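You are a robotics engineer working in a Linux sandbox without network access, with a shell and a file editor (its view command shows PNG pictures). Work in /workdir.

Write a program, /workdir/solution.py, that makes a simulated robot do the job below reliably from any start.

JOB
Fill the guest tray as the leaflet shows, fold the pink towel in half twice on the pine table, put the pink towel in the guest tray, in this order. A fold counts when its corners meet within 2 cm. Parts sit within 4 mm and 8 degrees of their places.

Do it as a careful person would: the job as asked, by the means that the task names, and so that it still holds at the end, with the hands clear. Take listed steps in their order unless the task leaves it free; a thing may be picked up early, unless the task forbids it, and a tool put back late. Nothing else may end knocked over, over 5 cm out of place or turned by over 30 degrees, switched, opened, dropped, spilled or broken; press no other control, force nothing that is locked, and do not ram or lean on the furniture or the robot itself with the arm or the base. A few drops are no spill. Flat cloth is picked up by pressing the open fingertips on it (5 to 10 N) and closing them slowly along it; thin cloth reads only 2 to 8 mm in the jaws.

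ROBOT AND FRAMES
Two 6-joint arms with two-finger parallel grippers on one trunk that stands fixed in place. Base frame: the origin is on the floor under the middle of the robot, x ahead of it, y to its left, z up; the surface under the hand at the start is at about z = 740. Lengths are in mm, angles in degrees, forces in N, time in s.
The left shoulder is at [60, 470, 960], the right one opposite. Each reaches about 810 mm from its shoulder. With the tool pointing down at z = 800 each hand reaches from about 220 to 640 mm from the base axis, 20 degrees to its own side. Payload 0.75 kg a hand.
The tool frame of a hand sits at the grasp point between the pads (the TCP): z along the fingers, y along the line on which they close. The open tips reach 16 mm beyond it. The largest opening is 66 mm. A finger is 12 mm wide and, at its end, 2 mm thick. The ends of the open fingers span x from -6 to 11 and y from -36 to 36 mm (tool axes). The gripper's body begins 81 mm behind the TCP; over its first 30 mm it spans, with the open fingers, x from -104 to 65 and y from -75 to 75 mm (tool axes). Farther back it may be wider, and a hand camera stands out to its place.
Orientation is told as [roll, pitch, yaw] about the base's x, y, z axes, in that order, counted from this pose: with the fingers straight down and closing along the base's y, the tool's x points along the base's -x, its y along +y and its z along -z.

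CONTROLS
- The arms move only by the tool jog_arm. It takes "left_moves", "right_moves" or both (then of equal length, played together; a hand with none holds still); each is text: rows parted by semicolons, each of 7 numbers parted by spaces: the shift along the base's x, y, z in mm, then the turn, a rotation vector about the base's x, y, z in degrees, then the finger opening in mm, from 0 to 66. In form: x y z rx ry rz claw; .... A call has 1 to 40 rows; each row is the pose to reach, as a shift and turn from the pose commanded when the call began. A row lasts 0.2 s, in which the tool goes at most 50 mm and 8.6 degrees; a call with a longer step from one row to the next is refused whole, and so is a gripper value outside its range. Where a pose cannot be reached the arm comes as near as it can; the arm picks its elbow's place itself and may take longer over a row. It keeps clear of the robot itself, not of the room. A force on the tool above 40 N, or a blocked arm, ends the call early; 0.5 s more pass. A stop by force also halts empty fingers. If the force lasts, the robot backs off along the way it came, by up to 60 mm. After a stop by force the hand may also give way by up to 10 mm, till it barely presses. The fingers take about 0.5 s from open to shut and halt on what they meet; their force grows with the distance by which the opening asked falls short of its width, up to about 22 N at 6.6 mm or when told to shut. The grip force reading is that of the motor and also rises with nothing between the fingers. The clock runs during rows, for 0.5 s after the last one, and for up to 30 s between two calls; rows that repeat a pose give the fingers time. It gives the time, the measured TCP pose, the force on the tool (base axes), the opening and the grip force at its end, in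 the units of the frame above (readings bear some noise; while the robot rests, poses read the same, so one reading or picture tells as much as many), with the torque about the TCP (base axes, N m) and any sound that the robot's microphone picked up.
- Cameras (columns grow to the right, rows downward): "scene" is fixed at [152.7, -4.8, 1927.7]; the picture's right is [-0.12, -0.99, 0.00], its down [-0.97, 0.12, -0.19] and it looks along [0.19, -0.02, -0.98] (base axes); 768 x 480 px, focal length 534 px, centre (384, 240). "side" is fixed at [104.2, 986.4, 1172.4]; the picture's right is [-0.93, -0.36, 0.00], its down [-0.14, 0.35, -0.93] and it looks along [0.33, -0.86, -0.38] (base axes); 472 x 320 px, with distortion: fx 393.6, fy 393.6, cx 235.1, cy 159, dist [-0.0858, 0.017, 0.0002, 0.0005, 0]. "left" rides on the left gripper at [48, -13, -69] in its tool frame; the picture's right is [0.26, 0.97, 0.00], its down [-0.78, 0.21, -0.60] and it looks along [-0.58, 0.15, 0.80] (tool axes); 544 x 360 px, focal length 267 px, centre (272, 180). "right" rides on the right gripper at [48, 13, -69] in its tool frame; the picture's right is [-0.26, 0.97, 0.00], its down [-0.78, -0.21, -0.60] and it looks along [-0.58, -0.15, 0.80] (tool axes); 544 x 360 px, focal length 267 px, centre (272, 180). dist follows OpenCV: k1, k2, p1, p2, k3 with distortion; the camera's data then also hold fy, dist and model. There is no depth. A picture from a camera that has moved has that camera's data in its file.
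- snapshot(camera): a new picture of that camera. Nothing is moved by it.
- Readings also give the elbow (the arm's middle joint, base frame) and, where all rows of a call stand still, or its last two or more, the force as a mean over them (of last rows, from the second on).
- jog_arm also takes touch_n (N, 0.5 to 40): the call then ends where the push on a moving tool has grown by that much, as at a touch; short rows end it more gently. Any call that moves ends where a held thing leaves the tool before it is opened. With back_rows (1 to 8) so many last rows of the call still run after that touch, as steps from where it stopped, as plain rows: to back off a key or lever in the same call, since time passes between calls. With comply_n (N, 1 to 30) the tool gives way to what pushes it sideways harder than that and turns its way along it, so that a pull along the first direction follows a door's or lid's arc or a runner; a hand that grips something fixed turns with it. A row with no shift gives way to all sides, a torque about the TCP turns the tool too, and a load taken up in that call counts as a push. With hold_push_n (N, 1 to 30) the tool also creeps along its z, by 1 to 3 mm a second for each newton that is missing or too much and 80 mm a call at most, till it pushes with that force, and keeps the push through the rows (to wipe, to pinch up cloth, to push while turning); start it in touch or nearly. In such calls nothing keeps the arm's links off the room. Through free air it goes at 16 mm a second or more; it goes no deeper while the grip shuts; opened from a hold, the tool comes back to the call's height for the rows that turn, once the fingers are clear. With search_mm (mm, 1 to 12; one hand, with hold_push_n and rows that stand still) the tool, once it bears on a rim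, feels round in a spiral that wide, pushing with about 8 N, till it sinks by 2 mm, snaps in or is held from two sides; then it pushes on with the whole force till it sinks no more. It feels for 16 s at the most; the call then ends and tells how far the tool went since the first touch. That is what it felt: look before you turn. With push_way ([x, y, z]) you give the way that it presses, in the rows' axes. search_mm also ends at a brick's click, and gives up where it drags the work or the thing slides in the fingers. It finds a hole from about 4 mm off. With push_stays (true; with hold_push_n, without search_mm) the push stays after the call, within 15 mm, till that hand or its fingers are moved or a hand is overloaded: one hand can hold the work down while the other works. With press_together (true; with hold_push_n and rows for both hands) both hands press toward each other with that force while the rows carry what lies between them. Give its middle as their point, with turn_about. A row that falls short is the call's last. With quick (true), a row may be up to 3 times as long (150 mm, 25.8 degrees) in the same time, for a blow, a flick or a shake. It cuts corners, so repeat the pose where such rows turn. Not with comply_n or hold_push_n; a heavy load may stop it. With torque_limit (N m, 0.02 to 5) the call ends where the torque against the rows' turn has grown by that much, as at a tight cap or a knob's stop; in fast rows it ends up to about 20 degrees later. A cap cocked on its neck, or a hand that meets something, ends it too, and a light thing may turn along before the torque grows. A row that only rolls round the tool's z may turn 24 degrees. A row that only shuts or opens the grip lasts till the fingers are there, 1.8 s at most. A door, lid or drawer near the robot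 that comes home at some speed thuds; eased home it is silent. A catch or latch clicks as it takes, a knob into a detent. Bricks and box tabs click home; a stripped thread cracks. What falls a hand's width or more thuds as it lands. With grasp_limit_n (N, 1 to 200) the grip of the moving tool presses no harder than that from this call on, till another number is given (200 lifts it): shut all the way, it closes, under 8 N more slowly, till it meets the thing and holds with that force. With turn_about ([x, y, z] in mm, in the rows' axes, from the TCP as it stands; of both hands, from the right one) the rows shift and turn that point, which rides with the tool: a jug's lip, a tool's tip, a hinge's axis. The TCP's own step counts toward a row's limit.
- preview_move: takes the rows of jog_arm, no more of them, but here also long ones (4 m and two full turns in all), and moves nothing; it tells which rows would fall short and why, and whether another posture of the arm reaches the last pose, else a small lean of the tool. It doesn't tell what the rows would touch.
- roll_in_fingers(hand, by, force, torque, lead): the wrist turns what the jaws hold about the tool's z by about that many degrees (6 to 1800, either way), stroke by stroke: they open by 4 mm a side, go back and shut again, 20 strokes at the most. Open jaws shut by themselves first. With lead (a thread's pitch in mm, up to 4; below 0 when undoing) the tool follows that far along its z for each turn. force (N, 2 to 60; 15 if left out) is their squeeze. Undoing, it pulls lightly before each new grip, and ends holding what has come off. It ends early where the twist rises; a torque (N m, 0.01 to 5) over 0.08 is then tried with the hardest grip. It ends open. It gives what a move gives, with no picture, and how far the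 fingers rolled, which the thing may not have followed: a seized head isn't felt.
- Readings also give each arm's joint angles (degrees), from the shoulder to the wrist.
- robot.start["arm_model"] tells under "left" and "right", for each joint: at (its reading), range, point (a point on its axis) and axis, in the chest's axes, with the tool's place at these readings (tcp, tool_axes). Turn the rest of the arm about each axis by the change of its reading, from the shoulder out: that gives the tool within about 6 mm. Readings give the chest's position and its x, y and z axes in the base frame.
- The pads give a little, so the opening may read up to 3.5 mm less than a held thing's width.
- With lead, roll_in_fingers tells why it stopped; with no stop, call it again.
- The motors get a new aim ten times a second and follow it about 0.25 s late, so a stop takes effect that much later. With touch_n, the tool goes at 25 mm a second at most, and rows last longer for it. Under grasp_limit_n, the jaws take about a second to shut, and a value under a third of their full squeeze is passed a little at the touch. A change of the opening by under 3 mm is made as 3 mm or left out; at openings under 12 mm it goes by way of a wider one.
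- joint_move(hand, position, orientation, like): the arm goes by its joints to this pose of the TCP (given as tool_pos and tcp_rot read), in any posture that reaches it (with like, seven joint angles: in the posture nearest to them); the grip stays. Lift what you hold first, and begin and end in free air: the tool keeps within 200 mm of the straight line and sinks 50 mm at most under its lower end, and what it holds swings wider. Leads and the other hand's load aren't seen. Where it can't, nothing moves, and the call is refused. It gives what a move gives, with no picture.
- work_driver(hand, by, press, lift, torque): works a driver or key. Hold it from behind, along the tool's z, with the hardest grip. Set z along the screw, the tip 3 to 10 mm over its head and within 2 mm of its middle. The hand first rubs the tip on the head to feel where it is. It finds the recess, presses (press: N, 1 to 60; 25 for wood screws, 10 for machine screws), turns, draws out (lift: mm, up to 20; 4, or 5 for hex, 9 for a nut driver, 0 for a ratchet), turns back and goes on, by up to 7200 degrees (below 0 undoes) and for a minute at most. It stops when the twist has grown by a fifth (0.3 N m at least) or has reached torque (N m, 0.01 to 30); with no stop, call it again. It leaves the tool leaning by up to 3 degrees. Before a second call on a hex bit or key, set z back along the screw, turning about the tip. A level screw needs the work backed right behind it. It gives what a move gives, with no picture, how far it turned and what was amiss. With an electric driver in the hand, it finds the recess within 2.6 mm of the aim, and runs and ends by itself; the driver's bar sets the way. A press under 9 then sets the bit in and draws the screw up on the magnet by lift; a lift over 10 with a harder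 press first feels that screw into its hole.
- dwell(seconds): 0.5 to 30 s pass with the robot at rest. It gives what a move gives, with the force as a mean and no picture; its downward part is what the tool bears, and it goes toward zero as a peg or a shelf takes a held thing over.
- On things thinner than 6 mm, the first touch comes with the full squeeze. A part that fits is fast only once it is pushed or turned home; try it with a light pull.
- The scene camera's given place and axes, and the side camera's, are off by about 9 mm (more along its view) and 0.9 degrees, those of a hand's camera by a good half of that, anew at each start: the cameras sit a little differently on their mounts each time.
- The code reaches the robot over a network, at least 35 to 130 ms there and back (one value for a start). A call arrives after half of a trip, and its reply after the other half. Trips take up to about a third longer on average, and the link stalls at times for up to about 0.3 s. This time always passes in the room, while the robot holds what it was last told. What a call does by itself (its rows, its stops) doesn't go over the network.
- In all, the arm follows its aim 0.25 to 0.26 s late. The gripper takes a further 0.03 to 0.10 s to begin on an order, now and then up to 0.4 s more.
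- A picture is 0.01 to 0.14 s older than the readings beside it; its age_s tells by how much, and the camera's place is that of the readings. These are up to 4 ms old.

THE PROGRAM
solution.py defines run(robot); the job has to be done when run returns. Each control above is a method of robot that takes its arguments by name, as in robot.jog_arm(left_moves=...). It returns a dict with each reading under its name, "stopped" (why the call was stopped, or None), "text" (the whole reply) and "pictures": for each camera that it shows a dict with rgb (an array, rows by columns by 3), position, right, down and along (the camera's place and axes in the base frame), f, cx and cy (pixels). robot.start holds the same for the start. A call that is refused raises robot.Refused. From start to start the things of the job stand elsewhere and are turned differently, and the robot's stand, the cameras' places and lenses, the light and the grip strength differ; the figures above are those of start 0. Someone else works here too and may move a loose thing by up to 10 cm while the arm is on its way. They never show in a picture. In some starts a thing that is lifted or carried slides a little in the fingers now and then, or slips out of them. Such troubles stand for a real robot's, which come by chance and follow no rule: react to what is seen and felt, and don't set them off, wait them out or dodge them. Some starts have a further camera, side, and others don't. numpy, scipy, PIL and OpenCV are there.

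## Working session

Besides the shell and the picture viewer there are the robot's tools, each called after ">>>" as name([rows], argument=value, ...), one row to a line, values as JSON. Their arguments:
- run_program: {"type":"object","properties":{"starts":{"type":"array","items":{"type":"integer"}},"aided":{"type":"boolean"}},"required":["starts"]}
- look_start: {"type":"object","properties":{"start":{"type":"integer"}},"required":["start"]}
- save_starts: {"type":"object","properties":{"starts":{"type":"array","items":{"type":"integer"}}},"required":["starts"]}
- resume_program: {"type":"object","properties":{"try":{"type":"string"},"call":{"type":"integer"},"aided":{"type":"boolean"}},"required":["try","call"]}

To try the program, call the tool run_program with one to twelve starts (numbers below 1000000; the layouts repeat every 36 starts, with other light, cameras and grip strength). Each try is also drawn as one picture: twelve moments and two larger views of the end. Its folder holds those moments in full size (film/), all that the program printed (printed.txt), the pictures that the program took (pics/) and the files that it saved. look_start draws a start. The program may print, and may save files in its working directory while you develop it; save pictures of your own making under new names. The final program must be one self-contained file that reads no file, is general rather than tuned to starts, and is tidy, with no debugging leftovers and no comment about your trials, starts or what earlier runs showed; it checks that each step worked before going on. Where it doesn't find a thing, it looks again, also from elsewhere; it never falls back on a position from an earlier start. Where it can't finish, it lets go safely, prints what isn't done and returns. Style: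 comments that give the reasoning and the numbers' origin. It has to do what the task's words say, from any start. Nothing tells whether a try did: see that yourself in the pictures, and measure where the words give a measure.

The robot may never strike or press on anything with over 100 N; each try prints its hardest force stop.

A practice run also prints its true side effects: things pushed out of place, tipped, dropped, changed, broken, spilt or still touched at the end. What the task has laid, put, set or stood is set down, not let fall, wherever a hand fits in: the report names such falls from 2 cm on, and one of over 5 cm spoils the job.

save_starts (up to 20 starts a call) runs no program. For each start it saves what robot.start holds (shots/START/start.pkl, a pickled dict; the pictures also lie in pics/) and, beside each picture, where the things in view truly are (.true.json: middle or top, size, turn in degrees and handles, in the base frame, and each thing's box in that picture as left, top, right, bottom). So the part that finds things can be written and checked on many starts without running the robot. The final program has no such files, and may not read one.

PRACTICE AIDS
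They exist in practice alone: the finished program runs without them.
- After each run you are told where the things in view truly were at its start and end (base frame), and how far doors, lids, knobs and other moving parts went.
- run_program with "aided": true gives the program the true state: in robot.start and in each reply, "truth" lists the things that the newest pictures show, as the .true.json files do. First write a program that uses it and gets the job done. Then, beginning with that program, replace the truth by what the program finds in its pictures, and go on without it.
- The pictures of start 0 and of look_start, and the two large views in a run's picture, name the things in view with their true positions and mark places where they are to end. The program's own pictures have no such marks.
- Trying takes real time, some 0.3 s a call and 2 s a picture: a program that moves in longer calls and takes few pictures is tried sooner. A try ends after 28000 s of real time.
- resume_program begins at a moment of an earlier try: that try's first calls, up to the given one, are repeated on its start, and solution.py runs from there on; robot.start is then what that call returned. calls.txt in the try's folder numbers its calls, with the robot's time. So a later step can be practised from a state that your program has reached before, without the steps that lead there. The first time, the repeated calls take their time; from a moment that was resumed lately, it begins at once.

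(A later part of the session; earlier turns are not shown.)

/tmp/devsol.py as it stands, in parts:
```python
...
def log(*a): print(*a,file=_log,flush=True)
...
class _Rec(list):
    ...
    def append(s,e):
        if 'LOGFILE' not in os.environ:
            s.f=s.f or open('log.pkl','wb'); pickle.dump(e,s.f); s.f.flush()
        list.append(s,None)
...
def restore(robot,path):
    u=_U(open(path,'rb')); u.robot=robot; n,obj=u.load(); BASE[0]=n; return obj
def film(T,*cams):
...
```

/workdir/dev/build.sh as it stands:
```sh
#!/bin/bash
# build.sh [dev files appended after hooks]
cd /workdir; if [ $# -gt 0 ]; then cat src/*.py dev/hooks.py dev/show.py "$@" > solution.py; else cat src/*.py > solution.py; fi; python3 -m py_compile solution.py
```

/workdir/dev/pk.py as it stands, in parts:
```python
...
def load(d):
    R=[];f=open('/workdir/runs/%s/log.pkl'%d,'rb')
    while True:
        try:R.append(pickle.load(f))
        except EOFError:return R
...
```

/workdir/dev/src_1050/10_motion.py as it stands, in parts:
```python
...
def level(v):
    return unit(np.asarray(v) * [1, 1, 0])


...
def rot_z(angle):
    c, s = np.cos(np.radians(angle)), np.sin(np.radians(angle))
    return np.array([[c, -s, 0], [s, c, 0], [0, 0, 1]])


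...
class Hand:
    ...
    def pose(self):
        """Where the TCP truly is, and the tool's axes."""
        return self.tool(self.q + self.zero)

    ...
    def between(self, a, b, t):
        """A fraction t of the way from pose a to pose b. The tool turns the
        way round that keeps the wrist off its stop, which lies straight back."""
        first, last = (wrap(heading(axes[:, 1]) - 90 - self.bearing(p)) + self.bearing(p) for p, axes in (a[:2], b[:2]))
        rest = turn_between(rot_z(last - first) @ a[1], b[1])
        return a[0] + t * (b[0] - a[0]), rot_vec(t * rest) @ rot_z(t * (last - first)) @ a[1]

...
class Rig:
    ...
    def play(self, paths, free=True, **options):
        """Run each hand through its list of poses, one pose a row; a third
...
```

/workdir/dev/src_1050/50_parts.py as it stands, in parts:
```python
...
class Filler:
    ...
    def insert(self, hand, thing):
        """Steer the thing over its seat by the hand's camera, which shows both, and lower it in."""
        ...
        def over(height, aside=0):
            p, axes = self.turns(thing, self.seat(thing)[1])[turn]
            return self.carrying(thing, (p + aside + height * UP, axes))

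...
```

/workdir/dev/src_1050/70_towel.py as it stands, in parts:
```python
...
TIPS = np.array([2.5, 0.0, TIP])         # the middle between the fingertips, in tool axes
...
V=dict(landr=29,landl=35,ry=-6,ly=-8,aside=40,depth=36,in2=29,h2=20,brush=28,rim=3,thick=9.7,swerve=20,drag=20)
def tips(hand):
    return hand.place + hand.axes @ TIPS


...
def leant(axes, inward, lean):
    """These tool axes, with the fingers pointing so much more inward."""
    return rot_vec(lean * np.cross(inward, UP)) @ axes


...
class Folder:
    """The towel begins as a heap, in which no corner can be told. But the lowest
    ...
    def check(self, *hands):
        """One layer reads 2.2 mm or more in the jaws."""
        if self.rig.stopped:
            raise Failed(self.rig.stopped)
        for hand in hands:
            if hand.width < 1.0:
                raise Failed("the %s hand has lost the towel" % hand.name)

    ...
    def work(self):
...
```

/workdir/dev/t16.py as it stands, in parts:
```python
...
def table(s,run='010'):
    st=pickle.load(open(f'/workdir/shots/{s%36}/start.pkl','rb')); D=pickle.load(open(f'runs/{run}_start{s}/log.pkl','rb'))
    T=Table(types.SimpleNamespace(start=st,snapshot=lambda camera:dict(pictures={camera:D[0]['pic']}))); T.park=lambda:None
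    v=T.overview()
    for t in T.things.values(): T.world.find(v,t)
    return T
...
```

View /workdir/view/a.png

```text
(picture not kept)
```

```bash
cd /workdir; for d in runs/087_start*; do echo == $d; grep -E "TRIAL|CHECKPOINT fold|SEEN|plan left" $d/log.txt | cut -c1-190; done | head -150
```

```text
== runs/087_start182
  plan left cost 3 [(4, [32, 19, 133, -8, 24, -25]), (6, [7, 41, 87, 5, 54, -41])]
TRIAL {'ry': -3, 'in2': 27, 'landr': 27}
  plan left cost 8 [(5, [15, 17, 138, -3, 19, -74]), (-15, [13, 27, 119, 4, 47, -80])]
CHECKPOINT fold1_2 call 424 t 593.4
  SEEN1 5 [[4,2]] true 5 [[4,-5],[2,0]]
  plan left cost 13 [(14, [1, 21, 131, 29, 29, -24]), (5, [57, 58, 52, -2, 72, 63])]
  SEEN1 20 [[-7,19],[-7,18],[-8,17]] true 21 [[-10,15],[0,-3]]
  plan left cost 9 [(14, [1, 21, 130, 28, 29, -24]), (10, [58, 62, 46, -4, 80, 64])]
CHECKPOINT fold2_3 call 441 t 631.3
  SEEN2 16 [[4,2],[-3,-2],[-11,4],[-8,-2],[-7,-3],[-5,-3]] true 12 [[2,-2],[-1,2],[-9,-5],[-10,1]]
  SEEN3 11 [[5,2],[1,0],[-3,-6]] true 7 [[-1,-7],[2,-8],[-1,-3],[0,-1]]
  plan left cost 2 [(4, [30, 24, 122, -6, 30, -32]), (6, [7, 41, 87, 5, 54, -41])]
TRIAL {'ry': -3, 'in2': 27, 'landr': 30}
  plan left cost 9 [(5, [13, 16, 139, -2, 18, -78]), (-15, [13, 27, 119, 4, 47, -80])]
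CHECKPOINT fold1_9 call 564 t 902.2
  SEEN1 4 [[2,3]] true 4 [[2,-5],[1,-1]]
  plan left cost 13 [(14, [2, 21, 131, 29, 29, -23]), (5, [58, 59, 52, -2, 73, 64])]
  SEEN1 8 [[0,8],[-2,7],[-2,6]] true 7 [[-5,3],[-3,-4]]
  plan left cost 13 [(14, [1, 22, 130, 28, 30, -25]), (5, [57, 58, 52, -2, 72, 63])]
CHECKPOINT fold2_10 call 581 t 939.1
  SEEN2 15 [[2,3],[10,2],[6,7],[5,-6],[6,-7],[7,-8]] true 14 [[4,-7],[1,-4],[2,-9],[2,5]]
  SEEN3 15 [[-12,7],[-14,6],[-14,5]] true 12 [[-8,6],[-13,4],[-12,-5],[-2,-1]]
  plan left cost 2 [(4, [34, 24, 124, -7, 30, -17]), (6, [7, 41, 87, 5, 54, -41])]
TRIAL {'ry': -3, 'in2': 32, 'landr': 30}
  plan left cost 9 [(5, [13, 16, 141, -2, 17, -80]), (-15, [13, 27, 119, 4, 47, -80])]
CHECKPOINT fold1_16 call 714 t 1239.1
  SEEN1 5 [[-1,5]] true 11 [[1,-8],[-4,2]]
  plan left cost 8 [(14, [1, 20, 133, 30, 28, -23]), (10, [59, 60, 48, -4, 79, 65])]
  SEEN1 10 [[2,10],[2,9],[1,8]] true 9 [[-2,5],[-2,-4]]
  plan left cost 8 [(14, [1, 21, 132, 29, 29, -26]), (10, [59, 60, 49, -4, 78, 65])]
CHECKPOINT fold2_17 call 731 t 1276.8
  SEEN2 21 [[-1,5],[-6,4],[-6,11],[-1,-9],[-1,-9],[0,-10]] true 18 [[1,-8],[-4,1],[-3,-12],[-7,6]]
  SEEN3 15 [[-1,0],[-13,-7],[-13,-8]] true 17 [[0,-2],[0,-3],[-14,-10],[1,-3]]
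== runs/087_start185
TRIAL {'ry': -3, 'in2': 27, 'landr': 27}
  plan left cost 8 [(5, [17, 15, 142, -5, 17, -65]), (-15, [12, 27, 119, 4, 47, -81])]
CHECKPOINT fold1_2 call 410 t 614.5
  SEEN1 5 [[5,2]] true 3 [[6,3],[5,6]]
  plan left cost 13 [(14, [2, 20, 134, 31, 27, -24]), (5, [57, 60, 50, -2, 74, 63])]
  SEEN1 34 [[-9,33],[-9,33],[-10,31]] true 35 [[-9,35],[-1,1]]
TRIAL {'ry': -3, 'in2': 32, 'landr': 27}
  plan left cost 8 [(5, [17, 16, 140, -3, 17, -72]), (-15, [12, 27, 119, 4, 47, -81])]
CHECKPOINT fold1_6 call 514 t 838.4
  SEEN1 9 [[3,8]] true 11 [[5,2],[4,13]]
  plan left cost 8 [(14, [0, 23, 126, 26, 33, -26]), (10, [57, 59, 52, -5, 76, 61])]
  SEEN1 18 [[5,17],[4,17],[3,16]] true 16 [[4,20],[1,4]]
  plan left cost 6 [(14, [-1, 24, 126, 25, 33, -27]), (15, [57, 63, 44, -7, 85, 61])]
CHECKPOINT fold2_7 call 531 t 876.0
  SEEN2 13 [[3,8],[-6,3],[-4,9],[-1,-3],[-1,-3],[0,-4]] true 13 [[5,1],[3,11],[-1,1],[-3,11]]
  SEEN3 10 [[-7,-2],[-8,-3],[-9,-6]] true 11 [[-5,2],[0,1],[-8,0],[1,6]]
  plan left cost 2 [(4, [30, 21, 129, -7, 27, -19]), (6, [6, 41, 87, 5, 54, -42])]
TRIAL {'ry': -3, 'in2': 32, 'landr': 27}
  plan left cost 8 [(5, [14, 17, 139, -3, 18, -72]), (-15, [12, 27, 119, 4, 47, -81])]
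CHECKPOINT fold1_12 call 656 t 1168.9
  SEEN1 2 [[-2,1]] true 8 [[5,0],[-1,6]]
  plan left cost 9 [(14, [0, 22, 130, 28, 30, -25]), (10, [58, 61, 47, -4, 79, 63])]
  SEEN1 8 [[-2,7],[-2,7],[-3,6]] true 7 [[-2,9],[-1,2]]
  plan left cost 8 [(14, [0, 22, 130, 28, 30, -26]), (10, [58, 59, 51, -4, 77, 63])]
CHECKPOINT fold2_13 call 673 t 1206.5
  SEEN2 59 [[-2,1],[41,38],[38,44],[-3,3],[-3,3],[9,-5]] true 16 [[6,0],[-2,6],[8,-1],[3,14]]
== runs/087_start188
  plan left cost 2 [(4, [28, 28, 115, -5, 34, -29]), (6, [6, 41, 87, 5, 54, -41])]
TRIAL {'ry': -3, 'in2': 27, 'landr': 30}
  plan left cost 6 [(5, [17, 19, 133, -4, 21, -68]), (-15, [12, 27, 119, 4, 48, -80])]
CHECKPOINT fold1_2 call 429 t 641.2
  SEEN1 6 [[5,3]] true 9 [[2,-3],[6,5]]
  plan left cost 10 [(14, [1, 21, 130, 28, 30, -25]), (10, [57, 62, 45, -4, 81, 65])]
  SEEN1 19 [[-5,18],[-5,18],[-6,16]] true 19 [[-6,16],[-1,-2]]
  plan left cost 9 [(14, [0, 21, 130, 28, 30, -25]), (10, [58, 62, 46, -4, 80, 66])]
CHECKPOINT fold2_3 call 446 t 680.8
  SEEN2 62 [[5,3],[54,24],[47,29],[-1,-5],[-1,-6],[1,-6]] true 15 [[1,-1],[3,6],[-1,-5],[-8,8]]
TRIAL {'ry': -3, 'in2': 27, 'landr': 30}
  plan left cost 8 [(5, [19, 15, 141, -6, 17, -62]), (-15, [12, 27, 119, 4, 48, -80])]
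CHECKPOINT fold1_7 call 575 t 985.3
  SEEN1 5 [[4,3]] true 8 [[6,-4],[6,4]]
  plan left cost 10 [(14, [0, 22, 129, 28, 30, -25]), (10, [58, 62, 46, -4, 80, 63])]
  SEEN1 8 [[-3,7],[-4,7],[-5,6]] true 7 [[-5,4],[-2,-2]]
  plan left cost 9 [(14, [0, 22, 129, 28, 30, -25]), (10, [58, 61, 47, -4, 79, 62])]
CHECKPOINT fold2_8 call 592 t 1024.3
  SEEN2 21 [[4,3],[5,3],[-1,8],[3,0],[8,-10],[9,-10]] true 22 [[6,-3],[4,4],[8,-10],[0,10]]
  SEEN3 17 [[-5,0],[-13,-9],[-14,-10]] true 20 [[-2,1],[-2,0],[-13,-8],[4,2]]
TRIAL {'ry': -7, 'in2': 27, 'landr': 30}
  plan left cost 7 [(5, [12, 18, 135, -1, 20, -83]), (-15, [12, 27, 119, 4, 48, -80])]
CHECKPOINT fold1_14 call 715 t 1311.2
  SEEN1 4 [[4,-1]] true 1 [[8,-2],[7,-1]]
  plan left cost 13 [(14, [0, 20, 133, 30, 28, -26]), (5, [57, 58, 52, -2, 73, 63])]
  SEEN1 7 [[-2,6],[-2,6],[-3,5]] true 6 [[-3,3],[-4,-3]]
  plan left cost 9 [(14, [0, 21, 132, 29, 29, -26]), (10, [58, 61, 46, -4, 80, 64])]
CHECKPOINT fold2_15 call 732 t 1350.1
  SEEN2 15 [[4,-1],[2,3],[-1,8],[1,-5],[2,-6],[3,-6]] true 13 [[8,0],[4,0],[1,-5],[0,8]]
  SEEN3 11 [[-9,-2],[-9,-2],[-10,-4]] true 9 [[-2,-1],[-8,-2],[-6,-3],[1,0]]
== runs/087_start192
TRIAL {'ry': -3, 'in2': 32, 'landr': 27}
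  plan left cost 6 [(5, [-12, 18, 135, 7, 22, 48]), (-15, [12, 26, 120, 4, 48, 99])]
CHECKPOINT fold1_2 call 397 t 593.2
  SEEN1 8 [[-7,4]] true 8 [[-3,4],[-9,9]]
  plan left cost 8 [(14, [2, 19, 134, 29, 29, -25]), (10, [59, 60, 48, -4, 79, 64])]
  SEEN1 18 [[-4,17],[-6,16],[-6,15]] true 18 [[-14,20],[-10,2]]
  plan left cost 6 [(14, [1, 20, 133, 29, 29, -25]), (15, [60, 63, 42, -6, 86, 65])]
CHECKPOINT fold2_3 call 414 t 631.8
  SEEN2 60 [[-7,4],[45,32],[38,38],[-10,8],[-9,7],[-8,6]] true 28 [[-5,7],[-13,11],[-14,16],[-18,32]]
TRIAL {'ry': -3, 'in2': 32, 'landr': 27}
  plan left cost 7 [(5, [16, 17, 137, -2, 20, -76]), (-15, [13, 26, 119, 4, 48, -80])]
CHECKPOINT fold1_6 call 478 t 762.8
  SEEN1 1 [[1,0]] true 6 [[3,3],[-2,7]]
  plan left cost 8 [(14, [1, 18, 136, 31, 27, -25]), (10, [59, 60, 48, -4, 79, 65])]
  SEEN1 13 [[-6,11],[-6,11],[-8,9]] true 13 [[-16,14],[-10,2]]
  plan left cost 8 [(14, [0, 18, 136, 31, 27, -26]), (10, [58, 58, 52, -4, 77, 65])]
CHECKPOINT fold2_7 call 495 t 801.3
  SEEN2 17 [[1,0],[11,3],[3,9],[-1,4],[0,2],[13,-5]] true 14 [[3,4],[-4,8],[7,2],[-1,14]]
  SEEN3 15 [[-14,1],[-15,0],[-15,0]] true 20 [[-10,4],[-16,6],[-19,-4],[-2,6]]
  plan left cost 2 [(4, [36, 20, 130, -7, 27, -18]), (6, [6, 41, 88, 5, 54, -41])]
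TRIAL {'ry': -7, 'in2': 27, 'landr': 27}
  plan left cost 8 [(5, [14, 16, 140, -3, 18, -72]), (-15, [13, 26, 119, 4, 48, -80])]
CHECKPOINT fold1_13 call 624 t 1101.5
  SEEN1 7 [[0,-7]] true 9 [[-6,8],[-2,0]]
  plan left cost 10 [(14, [0, 21, 130, 28, 30, -24]), (10, [59, 62, 45, -4, 81, 64])]
  SEEN1 16 [[-2,16],[-2,15],[-3,14]] true 15 [[-11,19],[-8,4]]
  plan left cost 8 [(14, [0, 21, 130, 28, 30, -24]), (10, [58, 60, 48, -4, 79, 63])]
CHECKPOINT fold2_14 call 641 t 1139.6
  SEEN2 64 [[0,-7],[54,25],[51,31],[-4,-1],[-4,-2],[-2,-3]] true 17 [[-5,10],[-5,2],[-8,3],[-5,19]]
TRIAL {'ry': -3, 'in2': 27, 'landr': 27}
  plan left cost 8 [(5, [18, 15, 142, -4, 17, -68]), (-15, [13, 26, 119, 4, 48, -80])]
CHECKPOINT fold1_17 call 725 t 1324.6
  SEEN1 7 [[6,3]] true 11 [[-9,9],[2,9]]
  plan left cost 8 [(14, [1, 22, 129, 27, 31, -24]), (10, [58, 60, 49, -4, 79, 62])]
  SEEN1 21 [[-7,20],[-7,20],[-8,19]] true 18 [[-17,24],[-13,6]]
  plan left cost 8 [(14, [0, 22, 128, 27, 31, -24]), (10, [58, 59, 51, -4, 77, 62])]
CHECKPOINT fold2_18 call 742 t 1363.5
  SEEN2 66 [[6,3],[43,39],[34,45],[-4,-7],[-4,-7],[-1,-8]] true 16 [[-8,8],[-6,7],[-8,-2],[-10,14]]
== runs/087_start195
== runs/087_start198
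  plan left cost 2 [(4, [33, 24, 122, -7, 31, -18]), (6, [6, 42, 85, 5, 55, -42])]
TRIAL {'ry': -7, 'in2': 32, 'landr': 30}
  plan left cost 7 [(5, [23, 15, 143, -7, 16, -57]), (-15, [12, 28, 117, 4, 48, -80])]
CHECKPOINT fold1_5 call 523 t 857.8
  SEEN1 2 [[1,2]] true 6 [[-1,-5],[-3,1]]
  plan left cost 8 [(14, [0, 22, 129, 27, 31, -25]), (10, [57, 59, 50, -4, 78, 63])]
  SEEN1 13 [[-4,12],[-4,11],[-5,10]] true 11 [[-7,9],[-3,-1]]
  plan left cost 8 [(14, [0, 22, 129, 27, 31, -26]), (10, [58, 59, 52, -4, 77, 63])]
CHECKPOINT fold2_6 call 540 t 895.4
  SEEN2 62 [[1,2],[53,27],[47,33],[-2,-3],[-1,-3],[0,-4]] true 16 [[-1,-4],[-4,1],[-7,-5],[-11,9]]
TRIAL {'ry': -7, 'in2': 32, 'landr': 27}
  plan left cost 7 [(5, [16, 16, 140, -4, 18, -70]), (-15, [12, 28, 117, 4, 48, -80])]
CHECKPOINT fold1_10 call 669 t 1187.1
  SEEN1 7 [[6,-4]] true 3 [[-2,-6],[0,-4]]
  plan left cost 13 [(14, [0, 22, 130, 28, 30, -23]), (5, [56, 59, 52, -2, 73, 63])]
  SEEN1 19 [[-4,18],[-4,18],[-5,17]] true 16 [[-6,15],[-3,-1]]
  plan left cost 11 [(14, [0, 22, 130, 28, 30, -23]), (10, [56, 63, 44, -4, 81, 63])]
```

```bash
cd /workdir; cat src/10_motion.py | sed -n 1,355p
```

```text
import contextlib
import itertools

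import cv2
import numpy as np
from scipy import ndimage
from scipy.spatial.transform import Rotation

TABLE_Z = 740.0
UP = np.array([0.0, 0.0, 1.0])


class Failed(Exception):
    """A step that did not work out; the message says which."""


# --------------------------------------------------------------------------
# Geometry and kinematics
# --------------------------------------------------------------------------

DOWN = np.diag([-1.0, 1.0, -1.0])    # tool axes at roll = pitch = yaw = 0
# Link sizes, read off robot.start["arm_model"].
UPPER_ARM = np.array([60.0, 0.0, 300.0])
FOREARM = 300.0
WRIST_TO_TCP = 199.7
TIP = 16.0                           # the fingertips reach this far past the TCP
OPEN = 66.0


def unit(v):
    v = np.asarray(v, float)
    return v / (np.linalg.norm(v, axis=-1, keepdims=True) + 1e-12)


def norm(v):
    return float(np.linalg.norm(v))


def wrap(angle, period=360.0):
    return (angle + period / 2) % period - period / 2


def heading(v):
    return float(np.degrees(np.arctan2(v[1], v[0])))


def toward(angle):
    a = np.radians(angle)
    return np.array([np.cos(a), np.sin(a), 0.0])


def level(v):
    return unit(np.asarray(v) * [1, 1, 0])


def at_height(p, z):
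    return np.array([p[0], p[1], z], float)


def rot_z(angle):
    c, s = np.cos(np.radians(angle)), np.sin(np.radians(angle))
    return np.array([[c, -s, 0], [s, c, 0], [0, 0, 1]])


def rot_y(angle):
    c, s = np.cos(np.radians(angle)), np.sin(np.radians(angle))
    return np.array([[c, 0, s], [0, 1, 0], [-s, 0, c]])


def rot_vec(v):
    return cv2.Rodrigues(np.radians(np.asarray(v, float)))[0]


def turn_between(a, b):
    """Rotation vector in degrees, base axes, that takes axes a to axes b."""
    return Rotation.from_matrix(b @ a.T).as_rotvec(degrees=True)


def tool_axes(yaw, tilt=0.0, spin=0.0):
    """Fingers lean by tilt toward the heading yaw. Without spin they close
    level, across that heading, and the hand's camera looks along it."""
    return rot_z(yaw) @ rot_y(-tilt) @ rot_z(spin) @ DOWN


class Hand:
    """One arm: its kinematics, what has been learnt about its errors, and
    its latest readings."""

    def __init__(self, name, start):
        self.name = name
        self.side = 1 if name == "left" else -1
        self.shoulder = (np.array(start["arm_model"][name]["point"][1])
                         + start["chest position"])
        self.zero = np.zeros(6)          # true joint angles minus read ones
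        self.shift = np.zeros(3)         # the shoulder's true place minus the told one
        self.lag_bias = np.zeros((2, 6))
        self.forward = np.ones(6, int)   # the way that each joint last went
        self.extra = np.zeros(6)         # the lag that lag_band did not foresee, last time in free air
        self.opening = OPEN              # as commanded
        self.read(start)
        self.command = self.q            # the joint angles of the commanded pose
        self.in_step = False             # whether that is known exactly

    def read(self, reply):
        axes = Rotation.from_euler("xyz", reply[self.name + "_tcp_rot"], degrees=True).as_matrix() @ DOWN
        rough = np.delete(reply[self.name + "_joint angles"], 2)
        # The tool's pose is told more finely than the joints, except with the arm straight.
        fine = self.joints(reply[self.name + "_tool_pos"] + self.shift, axes, rough)
        self.q = fine if fine is not None and np.abs(fine - rough).max() < 1 else rough
        self.width = reply[self.name + "_width"]
        self.force = np.array(reply[self.name + "_contact_force"])

    def chain(self, q):
        """Elbow, wrist, TCP and tool axes at the joint angles q."""
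        axes = rot_z(-self.side * q[0]) @ rot_y(q[1])
        elbow = self.shoulder + axes @ UPPER_ARM
        axes = axes @ rot_y(q[2])
        wrist = elbow + FOREARM * axes[:, 2]
        axes = axes @ rot_z(-self.side * q[3]) @ rot_y(q[4]) @ rot_z(-self.side * q[5])
        return elbow, wrist, wrist + WRIST_TO_TCP * axes[:, 2], axes

    def tool(self, q):
        return self.chain(q)[2:]

    def joints(self, p, axes, like=None):
        """Joint angles for a tool pose, elbow up, or None beyond the reach."""
        w = np.asarray(p) - WRIST_TO_TCP * axes[:, 2] - self.shoulder
        d, upper = norm(w), norm(UPPER_ARM)
        if not 60 < d < upper + FOREARM:
            return None
        aim = np.degrees(np.arctan2(norm(w[:2]), w[2]))
        lift = aim - np.degrees(np.arccos((upper ** 2 + d * d - FOREARM ** 2) / (2 * upper * d))
                                + np.arctan2(UPPER_ARM[0], UPPER_ARM[2]))
        fore = aim + np.degrees(np.arccos((FOREARM ** 2 + d * d - upper ** 2) / (2 * FOREARM * d)))
        m = (rot_z(heading(w)) @ rot_y(fore)).T @ axes
        roll, pitch = heading(m[:, 2]), np.degrees(np.arccos(np.clip(m[2, 2], -1, 1)))
        spin = heading(((rot_z(roll) @ rot_y(pitch)).T @ m)[:, 0])
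        s = -self.side
        q = np.array([s * heading(w), lift, fore - lift, s * roll, pitch, s * spin])
        if like is not None and abs(wrap(q[3] - like[3])) > 90:
            q[3:] = wrap(q[3] + 180), -q[4], wrap(q[5] + 180)    # the mirrored wrist
        return q

    def can_reach(self, p, axes):
        """Within the joint ranges of arm_model by a margin, and off the
        straight elbow and straight wrist, where small moves need large turns."""
        q = self.joints(p, axes)
        if q is None:
            return False
        q = q - self.zero
        return bool(-45 < q[1] < 66 and 42 < q[2] < 160 and abs(q[3]) < 100
                    and 10 < q[4] < 120 and abs(q[5]) < 168)

    def can_pass(self, p, axes):
        """Whether rows may lead through this pose. Near a straight wrist the arm would flip over."""
        q = self.joints(p, axes)
        return q is None or bool(q[2] < 165 and abs(q[3]) < 110 and q[4] > 9)

    def leaned(self, p, axes):
        """These tool axes, leant away from the shoulder no more than it takes
        to bring p within reach. The wrist then comes up to 200 mm nearer."""
        outward = unit(np.asarray(p) - self.shoulder)
        pivot = unit(np.cross(axes[:, 2], outward))
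        for angle in np.arange(0, np.degrees(np.arccos(np.clip(axes[:, 2] @ outward, -1, 1))) + 1):
            leant = rot_vec(angle * pivot) @ axes
            q = self.joints(p, leant)
            if q is not None and q[1] - self.zero[1] < 67.5 and q[2] > 39:
                return leant
        raise Failed("the %s hand cannot reach %s" % (self.name, np.round(p)))

    def pose(self):
        """Where the TCP truly is, and the tool's axes."""
        return self.tool(self.q + self.zero)

    @property
    def place(self):
        return self.pose()[0]

    @property
    def axes(self):
        return self.pose()[1]

    def bearing(self, p):
        return heading(np.asarray(p)[:2] - self.shoulder[:2])

    def between(self, a, b, t):
        """A fraction t of the way from pose a to pose b. The tool turns the
        way round that keeps the wrist off its stop, which lies straight back."""
        first, last = (wrap(heading(axes[:, 1]) - 90 - self.bearing(p)) + self.bearing(p) for p, axes in (a[:2], b[:2]))
        rest = turn_between(rot_z(last - first) @ a[1], b[1])
        return a[0] + t * (b[0] - a[0]), rot_vec(t * rest) @ rot_z(t * (last - first)) @ a[1]

    def lag_band(self, q):
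        """Command minus angle at which each joint slides backward (row 0) and
        forward (row 1). Measured by stepping the joints to and fro; the
        shoulder's share grows with the lever of the arm's weight."""
        elbow, wrist = self.chain(q)[:2]
        lever = norm((elbow - self.shoulder)[:2]) + norm((wrist - self.shoulder)[:2])
        return self.lag_bias + [[-0.17, -0.5 - 0.0033 * lever, -0.6, -0.17, -0.33, -0.12],
                                [0.17, 0.3 - 0.00103 * lever, 0.18, 0.17, 0.02, 0.2]]


def blend(a, b, t):
    """The pose a fraction t of the straight way from pose a to pose b."""
    return a[0] + t * (np.asarray(b[0]) - a[0]), rot_vec(t * turn_between(a[1], b[1])) @ a[1]


def rows_needed(a, b, step, turn=7.0):
    return max(1, int(np.ceil(max(norm(np.asarray(b[0]) - a[0]) / step, norm(turn_between(a[1], b[1])) / turn))))


class Rig:
    """Moves the hands through true poses and takes pictures."""

    def __init__(self, robot):
        self.robot = robot
        self.left, self.right = Hand("left", robot.start), Hand("right", robot.start)
        self.hands = (self.left, self.right)
        self.stopped, self.short = None, False

    def order(self, control, **arguments):
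        try:
            reply = control(**arguments)
        except self.robot.Refused as refusal:
            raise Failed(str(refusal)) from None
        for hand in self.hands:
            hand.read(reply)
        self.stopped = reply["stopped"]
        self.short = "hand out of reach" in reply["text"]    # which ends the call for both hands
        self.time = reply["time"]

    def jump(self, hand, p, axes):
        """Go by the joints to a pose in free air. Unlike the rows, this order
        is absolute, so afterwards the commanded pose is known exactly."""
        command = hand.joints(p, hand.leaned(p, axes)) - hand.zero
        p, axes = hand.tool(command)
        angles = Rotation.from_matrix(axes @ DOWN).as_euler("xyz", degrees=True)
        self.order(self.robot.joint_move, hand=hand.name, position=(p - hand.shift).tolist(),
                   orientation=angles.tolist(), like=np.insert(command, 2, 0).tolist())
        hand.command, hand.in_step, hand.extra = command, not self.stopped, np.zeros(6)

    def play(self, paths, free=True, **options):
        """Run each hand through its list of poses, one pose a row; a third
        entry in a pose sets the opening. Every joint is commanded ahead of
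        its aim by the lag at which it begins to slide, since the dead band
        would otherwise cost up to 25 mm at the tool. `free` says that nothing
        is touched, so that the lag at the end can be learnt from."""
        commands, ends, each = {}, {}, np.arange(6)
        for hand, path in paths.items():
            q, last = hand.q, hand.place
            commands[hand] = [(*hand.tool(hand.command), hand.opening)]
            for pose in path:
                aim = hand.joints(pose[0], hand.leaned(pose[0], pose[1]), q + hand.zero) - hand.zero
                # Turning back costs more in accuracy than a quarter of a degree is worth.
                goes = np.abs(aim - q) > np.where((aim > q) == hand.forward, 0.1, 0.25)
                hand.forward, q = np.where(goes, aim > q, hand.forward), np.where(goes, aim, q)
                hand.extra, last = hand.extra * np.exp(-norm(pose[0] - last) / 200), pose[0]
                command = aim + hand.lag_band(aim)[hand.forward, each] + hand.extra
                commands[hand].append((*hand.tool(command), pose[2] if len(pose) > 2 else commands[hand][-1][2]))
            ends[hand] = (command, np.abs(aim - hand.q) > 1)
        self.send(commands, options)
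        for hand, (command, moved) in ends.items():
            hand.command = command
            if self.stopped:
                # The command was cut short and has been set to where the tool is.
                hand.command, hand.in_step = hand.q, False
            elif self.short or options.get("hold_push_n"):
                # The robot has changed the command, to keep clear of itself or to keep up the push.
                hand.command, hand.in_step = hand.q + hand.lag_band(hand.q)[hand.forward, each], False
            elif free:
                unforeseen = command - hand.q - hand.lag_band(hand.q)[hand.forward, each]
                if hand.in_step:
                    learnt = 0.2 * moved * np.clip(unforeseen, -0.6, 0.6)
                    hand.lag_bias[hand.forward, each] += learnt
                else:    # most likely the command was not what it was taken for
                    learnt = 0.7 * moved * unforeseen
                    hand.command = command - learnt
                hand.extra = np.clip(unforeseen - learnt, -1.5, 1.5)

    def send(self, commands, options):
        """Send lists of commanded poses, each beginning with the present one."""
        fine = {hand: poses[:1] for hand, poses in commands.items()}
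        stretch = 3 if options.get("quick") else 1
        for k in range(1, len(next(iter(commands.values())))):
            # A row may go 50 mm and 8.6 degrees at most.
            n = max(rows_needed(c[k - 1], c[k], 49 * stretch, 8.4 * stretch) for c in commands.values())
            for hand, c in commands.items():
                fine[hand] += [(*blend(c[k - 1], c[k], i / n), c[k][2]) for i in range(1, n + 1)]
        for first in range(0, len(next(iter(fine.values()))) - 1, 40):
            rows = {}
            for hand, poses in fine.items():
                p0, axes0, _ = poses[first]
                part = poses[first + 1:first + 41]
                rows[hand.name + "_moves"] = "; ".join(
                    " ".join("%.3f" % v for v in (*(p - p0), *turn_between(axes0, axes), opening))
                    for p, axes, opening in part)
                hand.opening = part[-1][2]
            self.order(self.robot.jog_arm, **rows, **options)
            if self.stopped:
                return

    def move(self, goals, step=35.0, free=True, **options):
        """Move in straight lines through each hand's list of poses, the hands
        in step, by about `step` mm a row, easing into the last pose."""
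        paths = {hand: [] for hand in goals}
        last = {hand: hand.pose() for hand in goals}
        legs = len(next(iter(goals.values())))
        for k in range(legs):
            n = max(rows_needed(last[hand], poses[k], step) for hand, poses in goals.items())
            parts = np.arange(1, n + 1) / n
            if k == legs - 1 and max(norm(poses[k][0] - last[hand][0]) for hand, poses in goals.items()) > 12 * n:
                parts = np.insert(parts, n - 1, 1 - 0.3 / n)
            for hand, poses in goals.items():
                paths[hand] += [blend(last[hand], poses[k], t) + tuple(poses[k][2:]) for t in parts]
                last[hand] = poses[k]
        self.play(paths, free, **options)

    def expect(self, goals):
        """Make sure that the last move ran to its end and got there."""
        if self.stopped:
            raise Failed(self.stopped)
        for hand, pose in goals.items():
            if norm(hand.place - pose[0]) > 25:
                raise Failed("the %s hand fell short of its aim" % hand.name)

    def approach(self, hand, pose):
        """Come down onto a pose from 16 mm above and a little aside, so that
        the shoulder's joints and the elbow all arrive in a definite direction."""
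        wrist = pose[0] - WRIST_TO_TCP * pose[1][:, 2] - hand.shoulder
        aside = rot_z(heading(wrist)) @ [4.5 if wrist[2] > 0 else -4.5, 4, 0]
        self.play({hand: [(pose[0] + height * UP + share * aside, pose[1])
                          for height, share in ((14, 1), (16, 1), (9, 0.5), (3, 0), (0, 0))]})

    def settle(self, hand, pose, within=1.0, tries=3):
        """Approach a pose again until the hand is no further off than `within`,
        or twice that in height; returns how far off it is. A joint that turns back
        for a small step misses by up to 5 mm, but the same approach repeats to 0.7 mm."""
        for left in range(tries, -1, -1):
            off = norm((hand.place - pose[0]) * [1, 1, 0.5])
            if off <= within or not left:
                return off
            self.approach(hand, pose)

    def grip(self, openings, rows=1, relax=False, **options):
        """Change the openings evenly over some rows. The arms keep their push or,
        to relax, give it up. The gripper leaves out steps of under 3 mm."""
        commands, ends = {}, {}
        for hand, opening in openings.items():
            ends[hand] = hand.q + hand.lag_band(hand.q).mean(0) if relax else hand.command
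            first = np.clip(hand.width if opening > hand.opening else hand.opening, 0, OPEN)
            commands[hand] = [(*hand.tool(hand.command), hand.opening)] + [(*hand.tool(ends[hand]), hand.opening)] * relax
            commands[hand] += [(*hand.tool(ends[hand]), w) for w in np.linspace(first, opening, rows + 1)[1:]]
        self.send(commands, options)
        for hand, command in ends.items():
            hand.command, hand.in_step = (hand.q, False) if self.stopped else (command, hand.in_step)
```

```bash
cd /workdir; cat > dev/exp35.py <<'EOF'
MEET=99
N=int(os.getcwd().split('/')[-1][:3]) if 'start' in os.getcwd() else 88
V.update(n=14,lead=0,yaw=0,H=150,quick=False,in2=29,peak=1)
VARS={88:{},89:dict(lead=30),90:dict(yaw=-25),91:dict(n=7,quick=True),92:dict(aside=47),93:dict(H=175),94:dict(H=120),95:dict(depth=30)}
CK={192:'087_start192/ck_fold1_2'}
V.update(VARS.get(N,{}))
def turn_over(self,hand,goal):
    start,path=tips(hand),[]; way=level(goal[0]-start)
    for t in np.linspace(0,1,V['n']+1)[1:]:
        done=(1-np.cos(np.pi*t))/4+t/2; s=np.sin(np.pi*t**V['peak'])
        axes=rot_z(V['yaw']*s)@leant(hand.between(hand.pose(),goal,done)[1],-way,V['lead']*s*s)
        path.append(over(start+done*(goal[0]+goal[1]@TIPS-start),axes,V['H']*np.sin(np.pi*t)+20+16*t))
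    self.rig.play({hand:path},False,**({'quick':True} if V['quick'] else {}))
    self.check(hand); film(self.table,'left','scene','side')
Folder.turn_over=turn_over
def take(F): raise SystemError
Folder.take_packet=take
@guarded
def run(robot):
    s=int(os.getcwd().split('start')[-1]); log('TRIAL',VARS.get(N,{}))
    F=restore(robot,'/workdir/runs/%s.pkl'%CK[s]); F.table.side=True
    F.spread=lambda shape:take(F)
    F.work()
EOF
dev/build.sh dev/exp35.py
```

```text
(no output)
```

>>> resume_program(try="087_start192", call=397, aided=true)

```text
start 192: the program ran to its end; ended at 594 s after 1 calls; force stops 0; side effects: none; picture: runs/088_start192/film.png
truly, at the start (base frame, mm): soap dish middle [312.0, 226.0, 750.0], turned 83.0 degrees; guest soap middle [443.0, 241.0, 752.0], turned 177.0 degrees; tumbler middle [329.0, 445.0, 784.0], turned 156.0 degrees; guest lotion middle [571.0, 270.0, 780.0], turned 135.0 degrees; guest shampoo middle [536.0, 478.0, 780.0], turned 159.0 degrees; pink towel middle [471.0, 81.0, 762.0], its own corners [[363.0, 92.0, 743.0], [439.0, 12.0, 743.0], [592.0, -51.0, 743.0], [380.0, 84.0, 805.0]], 26% lying open; pine table top [565.0, 0.0, 740.0], turned -90.0 degrees; guest tray top [395.0, -238.0, 745.0], turned -90.0 degrees; guest tray middle [395.0, -285.0, 752.0], turned -90.0 degrees
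truly, at the end (base frame, mm): soap dish middle [316.0, -381.0, 755.0], turned -89.0 degrees; guest soap middle [319.0, -382.0, 761.0], turned 91.0 degrees; tumbler middle [484.0, -381.0, 789.0], turned 58.0 degrees; guest lotion middle [408.0, -360.0, 784.0], turned 97.0 degrees; guest shampoo middle [407.0, -403.0, 784.0], turned 30.0 degrees; pink towel middle [377.0, 207.0, 747.0], its own corners [[314.0, -6.0, 749.0], [320.0, -11.0, 747.0], [305.0, 426.0, 743.0], [309.0, 408.0, 750.0]], 52% lying open; pine table top [565.0, 0.0, 740.0], turned -90.0 degrees; guest tray top [395.0, -238.0, 745.0], turned -90.0 degrees
CRASH AttributeError("Can't get local object 'run.<locals>.<lambda>'")
```

```bash
cd /workdir; cat runs/088*/log.txt | cut -c1-200
```

```text
TRIAL {}
LOOK 0 scene t=593.2 call 1
   fit guest tray True 66/67/253 chi 0.0 sd 0.15 
STEP folds 1 area 0.53 [3, 2, 1, 0] t593 open 0.52 pairs [-6, 5, 2] [4, -18, 7] [44.2, 44.0]
  sides [435 133 435 135] area 1.02
CHECKPOINT fold1_0 call 398 t 593.2
Traceback (most recent call last):
  File "solution.py", line 2426, in run
    try: main(Recorder(robot))
         ~~~~^^^^^^^^^^^^^^^^^
  File "solution.py", line 2520, in run
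    F.work()
    ~~~~~~^^
  File "solution.py", line 2348, in work
    if self.step(shape):
       ~~~~~~~~~^^^^^^^
  File "solution.py", line 2305, in step
    checkpoint('fold1_%d'%self.rounds,self)
    ~~~~~~~~~~^^^^^^^^^^^^^^^^^^^^^^^^^^^^^
  File "solution.py", line 2444, in checkpoint
    with open('ck_%s.pkl'%name,'wb') as f: _P(f).dump((n,obj))
                                           ~~~~~~~~~~^^^^^^^^^
AttributeError: Can't get local object 'run.<locals>.<lambda>'
```

```bash
cd /workdir; sed -i 's/    F.spread=lambda shape:take(F)/    Folder.spread=lambda F,shape:take(F)/; s/^VARS=.*/VARS={89:{},90:dict(lead=30),91:dict(yaw=-25),92:dict(n=7,quick=True),93:dict(aside=47),94:dict(H=175),95:dict(H=120),96:dict(depth=30)}/' dev/exp35.py; echo "def checkpoint(*a): pass" >> dev/exp35.py; dev/build.sh dev/exp35.py
```

```text
(no output)
```

>>> resume_program(try="087_start192", call=397, aided=true)

```text
start 192: the program ran to its end; ended at 637 s after 23 calls; force stops 0; side effects: none; picture: runs/089_start192/film.png
truly, at the start (base frame, mm): soap dish middle [312.0, 226.0, 750.0], turned 83.0 degrees; guest soap middle [443.0, 241.0, 752.0], turned 177.0 degrees; tumbler middle [329.0, 445.0, 784.0], turned 156.0 degrees; guest lotion middle [571.0, 270.0, 780.0], turned 135.0 degrees; guest shampoo middle [536.0, 478.0, 780.0], turned 159.0 degrees; pink towel middle [471.0, 81.0, 762.0], its own corners [[363.0, 92.0, 743.0], [439.0, 12.0, 743.0], [592.0, -51.0, 743.0], [380.0, 84.0, 805.0]], 26% lying open; pine table top [565.0, 0.0, 740.0], turned -90.0 degrees; guest tray top [395.0, -238.0, 745.0], turned -90.0 degrees; guest tray middle [395.0, -285.0, 752.0], turned -90.0 degrees
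truly, at the end (base frame, mm): soap dish middle [316.0, -381.0, 755.0], turned -89.0 degrees; guest soap middle [319.0, -382.0, 761.0], turned 91.0 degrees; tumbler middle [484.0, -381.0, 789.0], turned 58.0 degrees; guest lotion middle [408.0, -360.0, 784.0], turned 97.0 degrees; guest shampoo middle [407.0, -403.0, 784.0], turned 30.0 degrees; pink towel middle [372.0, 100.0, 754.0], its own corners [[311.0, -7.0, 748.0], [320.0, -11.0, 745.0], [310.0, 6.0, 768.0], [313.0, -12.0, 759.0]], 27% lying open; pine table top [565.0, 0.0, 740.0], turned -90.0 degrees; guest tray top [395.0, -238.0, 745.0], turned -90.0 degrees; guest tray middle [395.0, -285.0, 752.0], turned -90.0 degrees
```

```bash
cd /workdir; cat runs/089*/log.txt | cut -c1-200
```

```text
TRIAL {}
LOOK 0 scene t=593.2 call 1
   fit guest tray True 63/64/253 chi 0.0 sd 0.14 
STEP folds 1 area 0.52 [3, 2, 1, 1] t593 open 0.52 pairs [-6, 5, 2] [4, -18, 7] [44.2, 44.0]
  sides [434 133 435 134] area 1.02
LOOK 1 right t=598.5 call 3
  inspect right 2 [ 1.  -2.7  0. ] err [[8, -11, -9], [2, -6, -7]]
  SEEN1 6 [[-5,2]] true 8 [[-3,4],[-9,9]]
  plan left cost 9 [(14, [2, 20, 133, 30, 28, -24]), (10, [59, 61, 47, -4, 80, 64])]
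LOOK 2 left t=607.6 call 6
  inspect left 2 [-2.1  2.5  0. ] err [[6, -8, -9], [0, -3, -7]]
LOOK 3 left t=611.2 call 8
  inspect left 2 [0.9 3.  0. ] err [[10, -3, -3], [6, 15, -10]]
  SEEN1 19 [[-4,19],[-4,19],[-5,17]] true 18 [[-13,22],[-9,4]]
  plan left cost 8 [(14, [1, 20, 133, 29, 29, -25]), (10, [59, 59, 52, -4, 77, 64])]
  closed [(8.2, 33, 5)]
FILM 6 t622 ([[314, -7, 748], [320, -11, 746], [310, 30, 786], [310, 13, 794]], 0.27) L [352.  18. 795.] 4.2 R [ 227. -631. 1021.] 66.0
  landed [-0.4 -2.   5. ] 4.2
LOOK 7 scene t=631.6 call 21
   fit guest tray True 66/66/253 chi 0.0 sd 0.15 err [-0.5 -6.1 -0. ] yaw -0.6 tilt 0.1/0
STEP folds 2 area 0.27 [3, 1, 0, 1] t632 open 0.27 stack [320, -11, 745] [[-9, 4, 3], [-7, -1, 14], [-10, 17, 23]] max 20 [44.2, 66.0]
  sides [221 133 211 142] area 0.97
LOOK 8 right t=636.7 call 23
  inspect right 2 [ 2.2 -2.1  0. ] err [[9, -12, -8], [0, -8, -5], [10, -25, -28], [7, -7, -19]]
  SEEN2 58 [[-5,2],[46,24],[41,30],[-8,5],[-4,-3],[-1,-4]] true 20 [[-3,4],[-12,8],[-10,3],[-13,21]]
```

```bash
cd /workdir; cat dev/pk.py; python3 - <<'EOF'
import sys,cv2,numpy as np; sys.path.insert(0,'dev')
from pk import load
R=load('089_start192')
for k,r in enumerate(R): print(k,r['cam'],r['pic']['rgb'].shape)
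ims=[]
for k in (4,5,6,7,8):
    im=R[k]['pic']['rgb']
    if R[k]['cam']=='scene': im=im[120:330,200:500]
    ims.append(cv2.resize(im,(544,360)))
ims.append(ims[0]*0)
cv2.imwrite('view/a.png',np.vstack([np.hstack(ims[:3]),np.hstack(ims[3:])])[...,::-1])
EOF
```

```text
# pk.py RUNDIR scale cols idx... : recorded pictures -> view/a.png
import pickle,cv2,numpy as np,sys
def load(d):
    R=[];f=open('/workdir/runs/%s/log.pkl'%d,'rb')
    while True:
        try:R.append(pickle.load(f))
        except EOFError:return R
if __name__=='__main__':
    R=load(sys.argv[1]);k=float(sys.argv[2]);c=int(sys.argv[3]);ims=[]
    for n in sys.argv[4:]:
        r=R[int(n)];im=r['pic']['rgb']
        if r['cam']=='scene': im=im[110:380,130:538]
        ims.append(cv2.putText(cv2.resize(im,(int(544*k),int(360*k)),interpolation=cv2.INTER_CUBIC),n,(2,16),0,.6,(0,0,255),2))
    ims+=[ims[0]*0]*(-len(ims)%c)
    cv2.imwrite('/workdir/view/a.png',np.vstack([np.hstack(ims[k:k+c]) for k in range(0,len(ims),c)])[...,::-1])
0 scene (480, 768, 3)
1 right (360, 544, 3)
2 left (360, 544, 3)
3 left (360, 544, 3)
4 left (360, 544, 3)
5 scene (480, 768, 3)
6 side (320, 472, 3)
7 scene (480, 768, 3)
8 right (360, 544, 3)
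```

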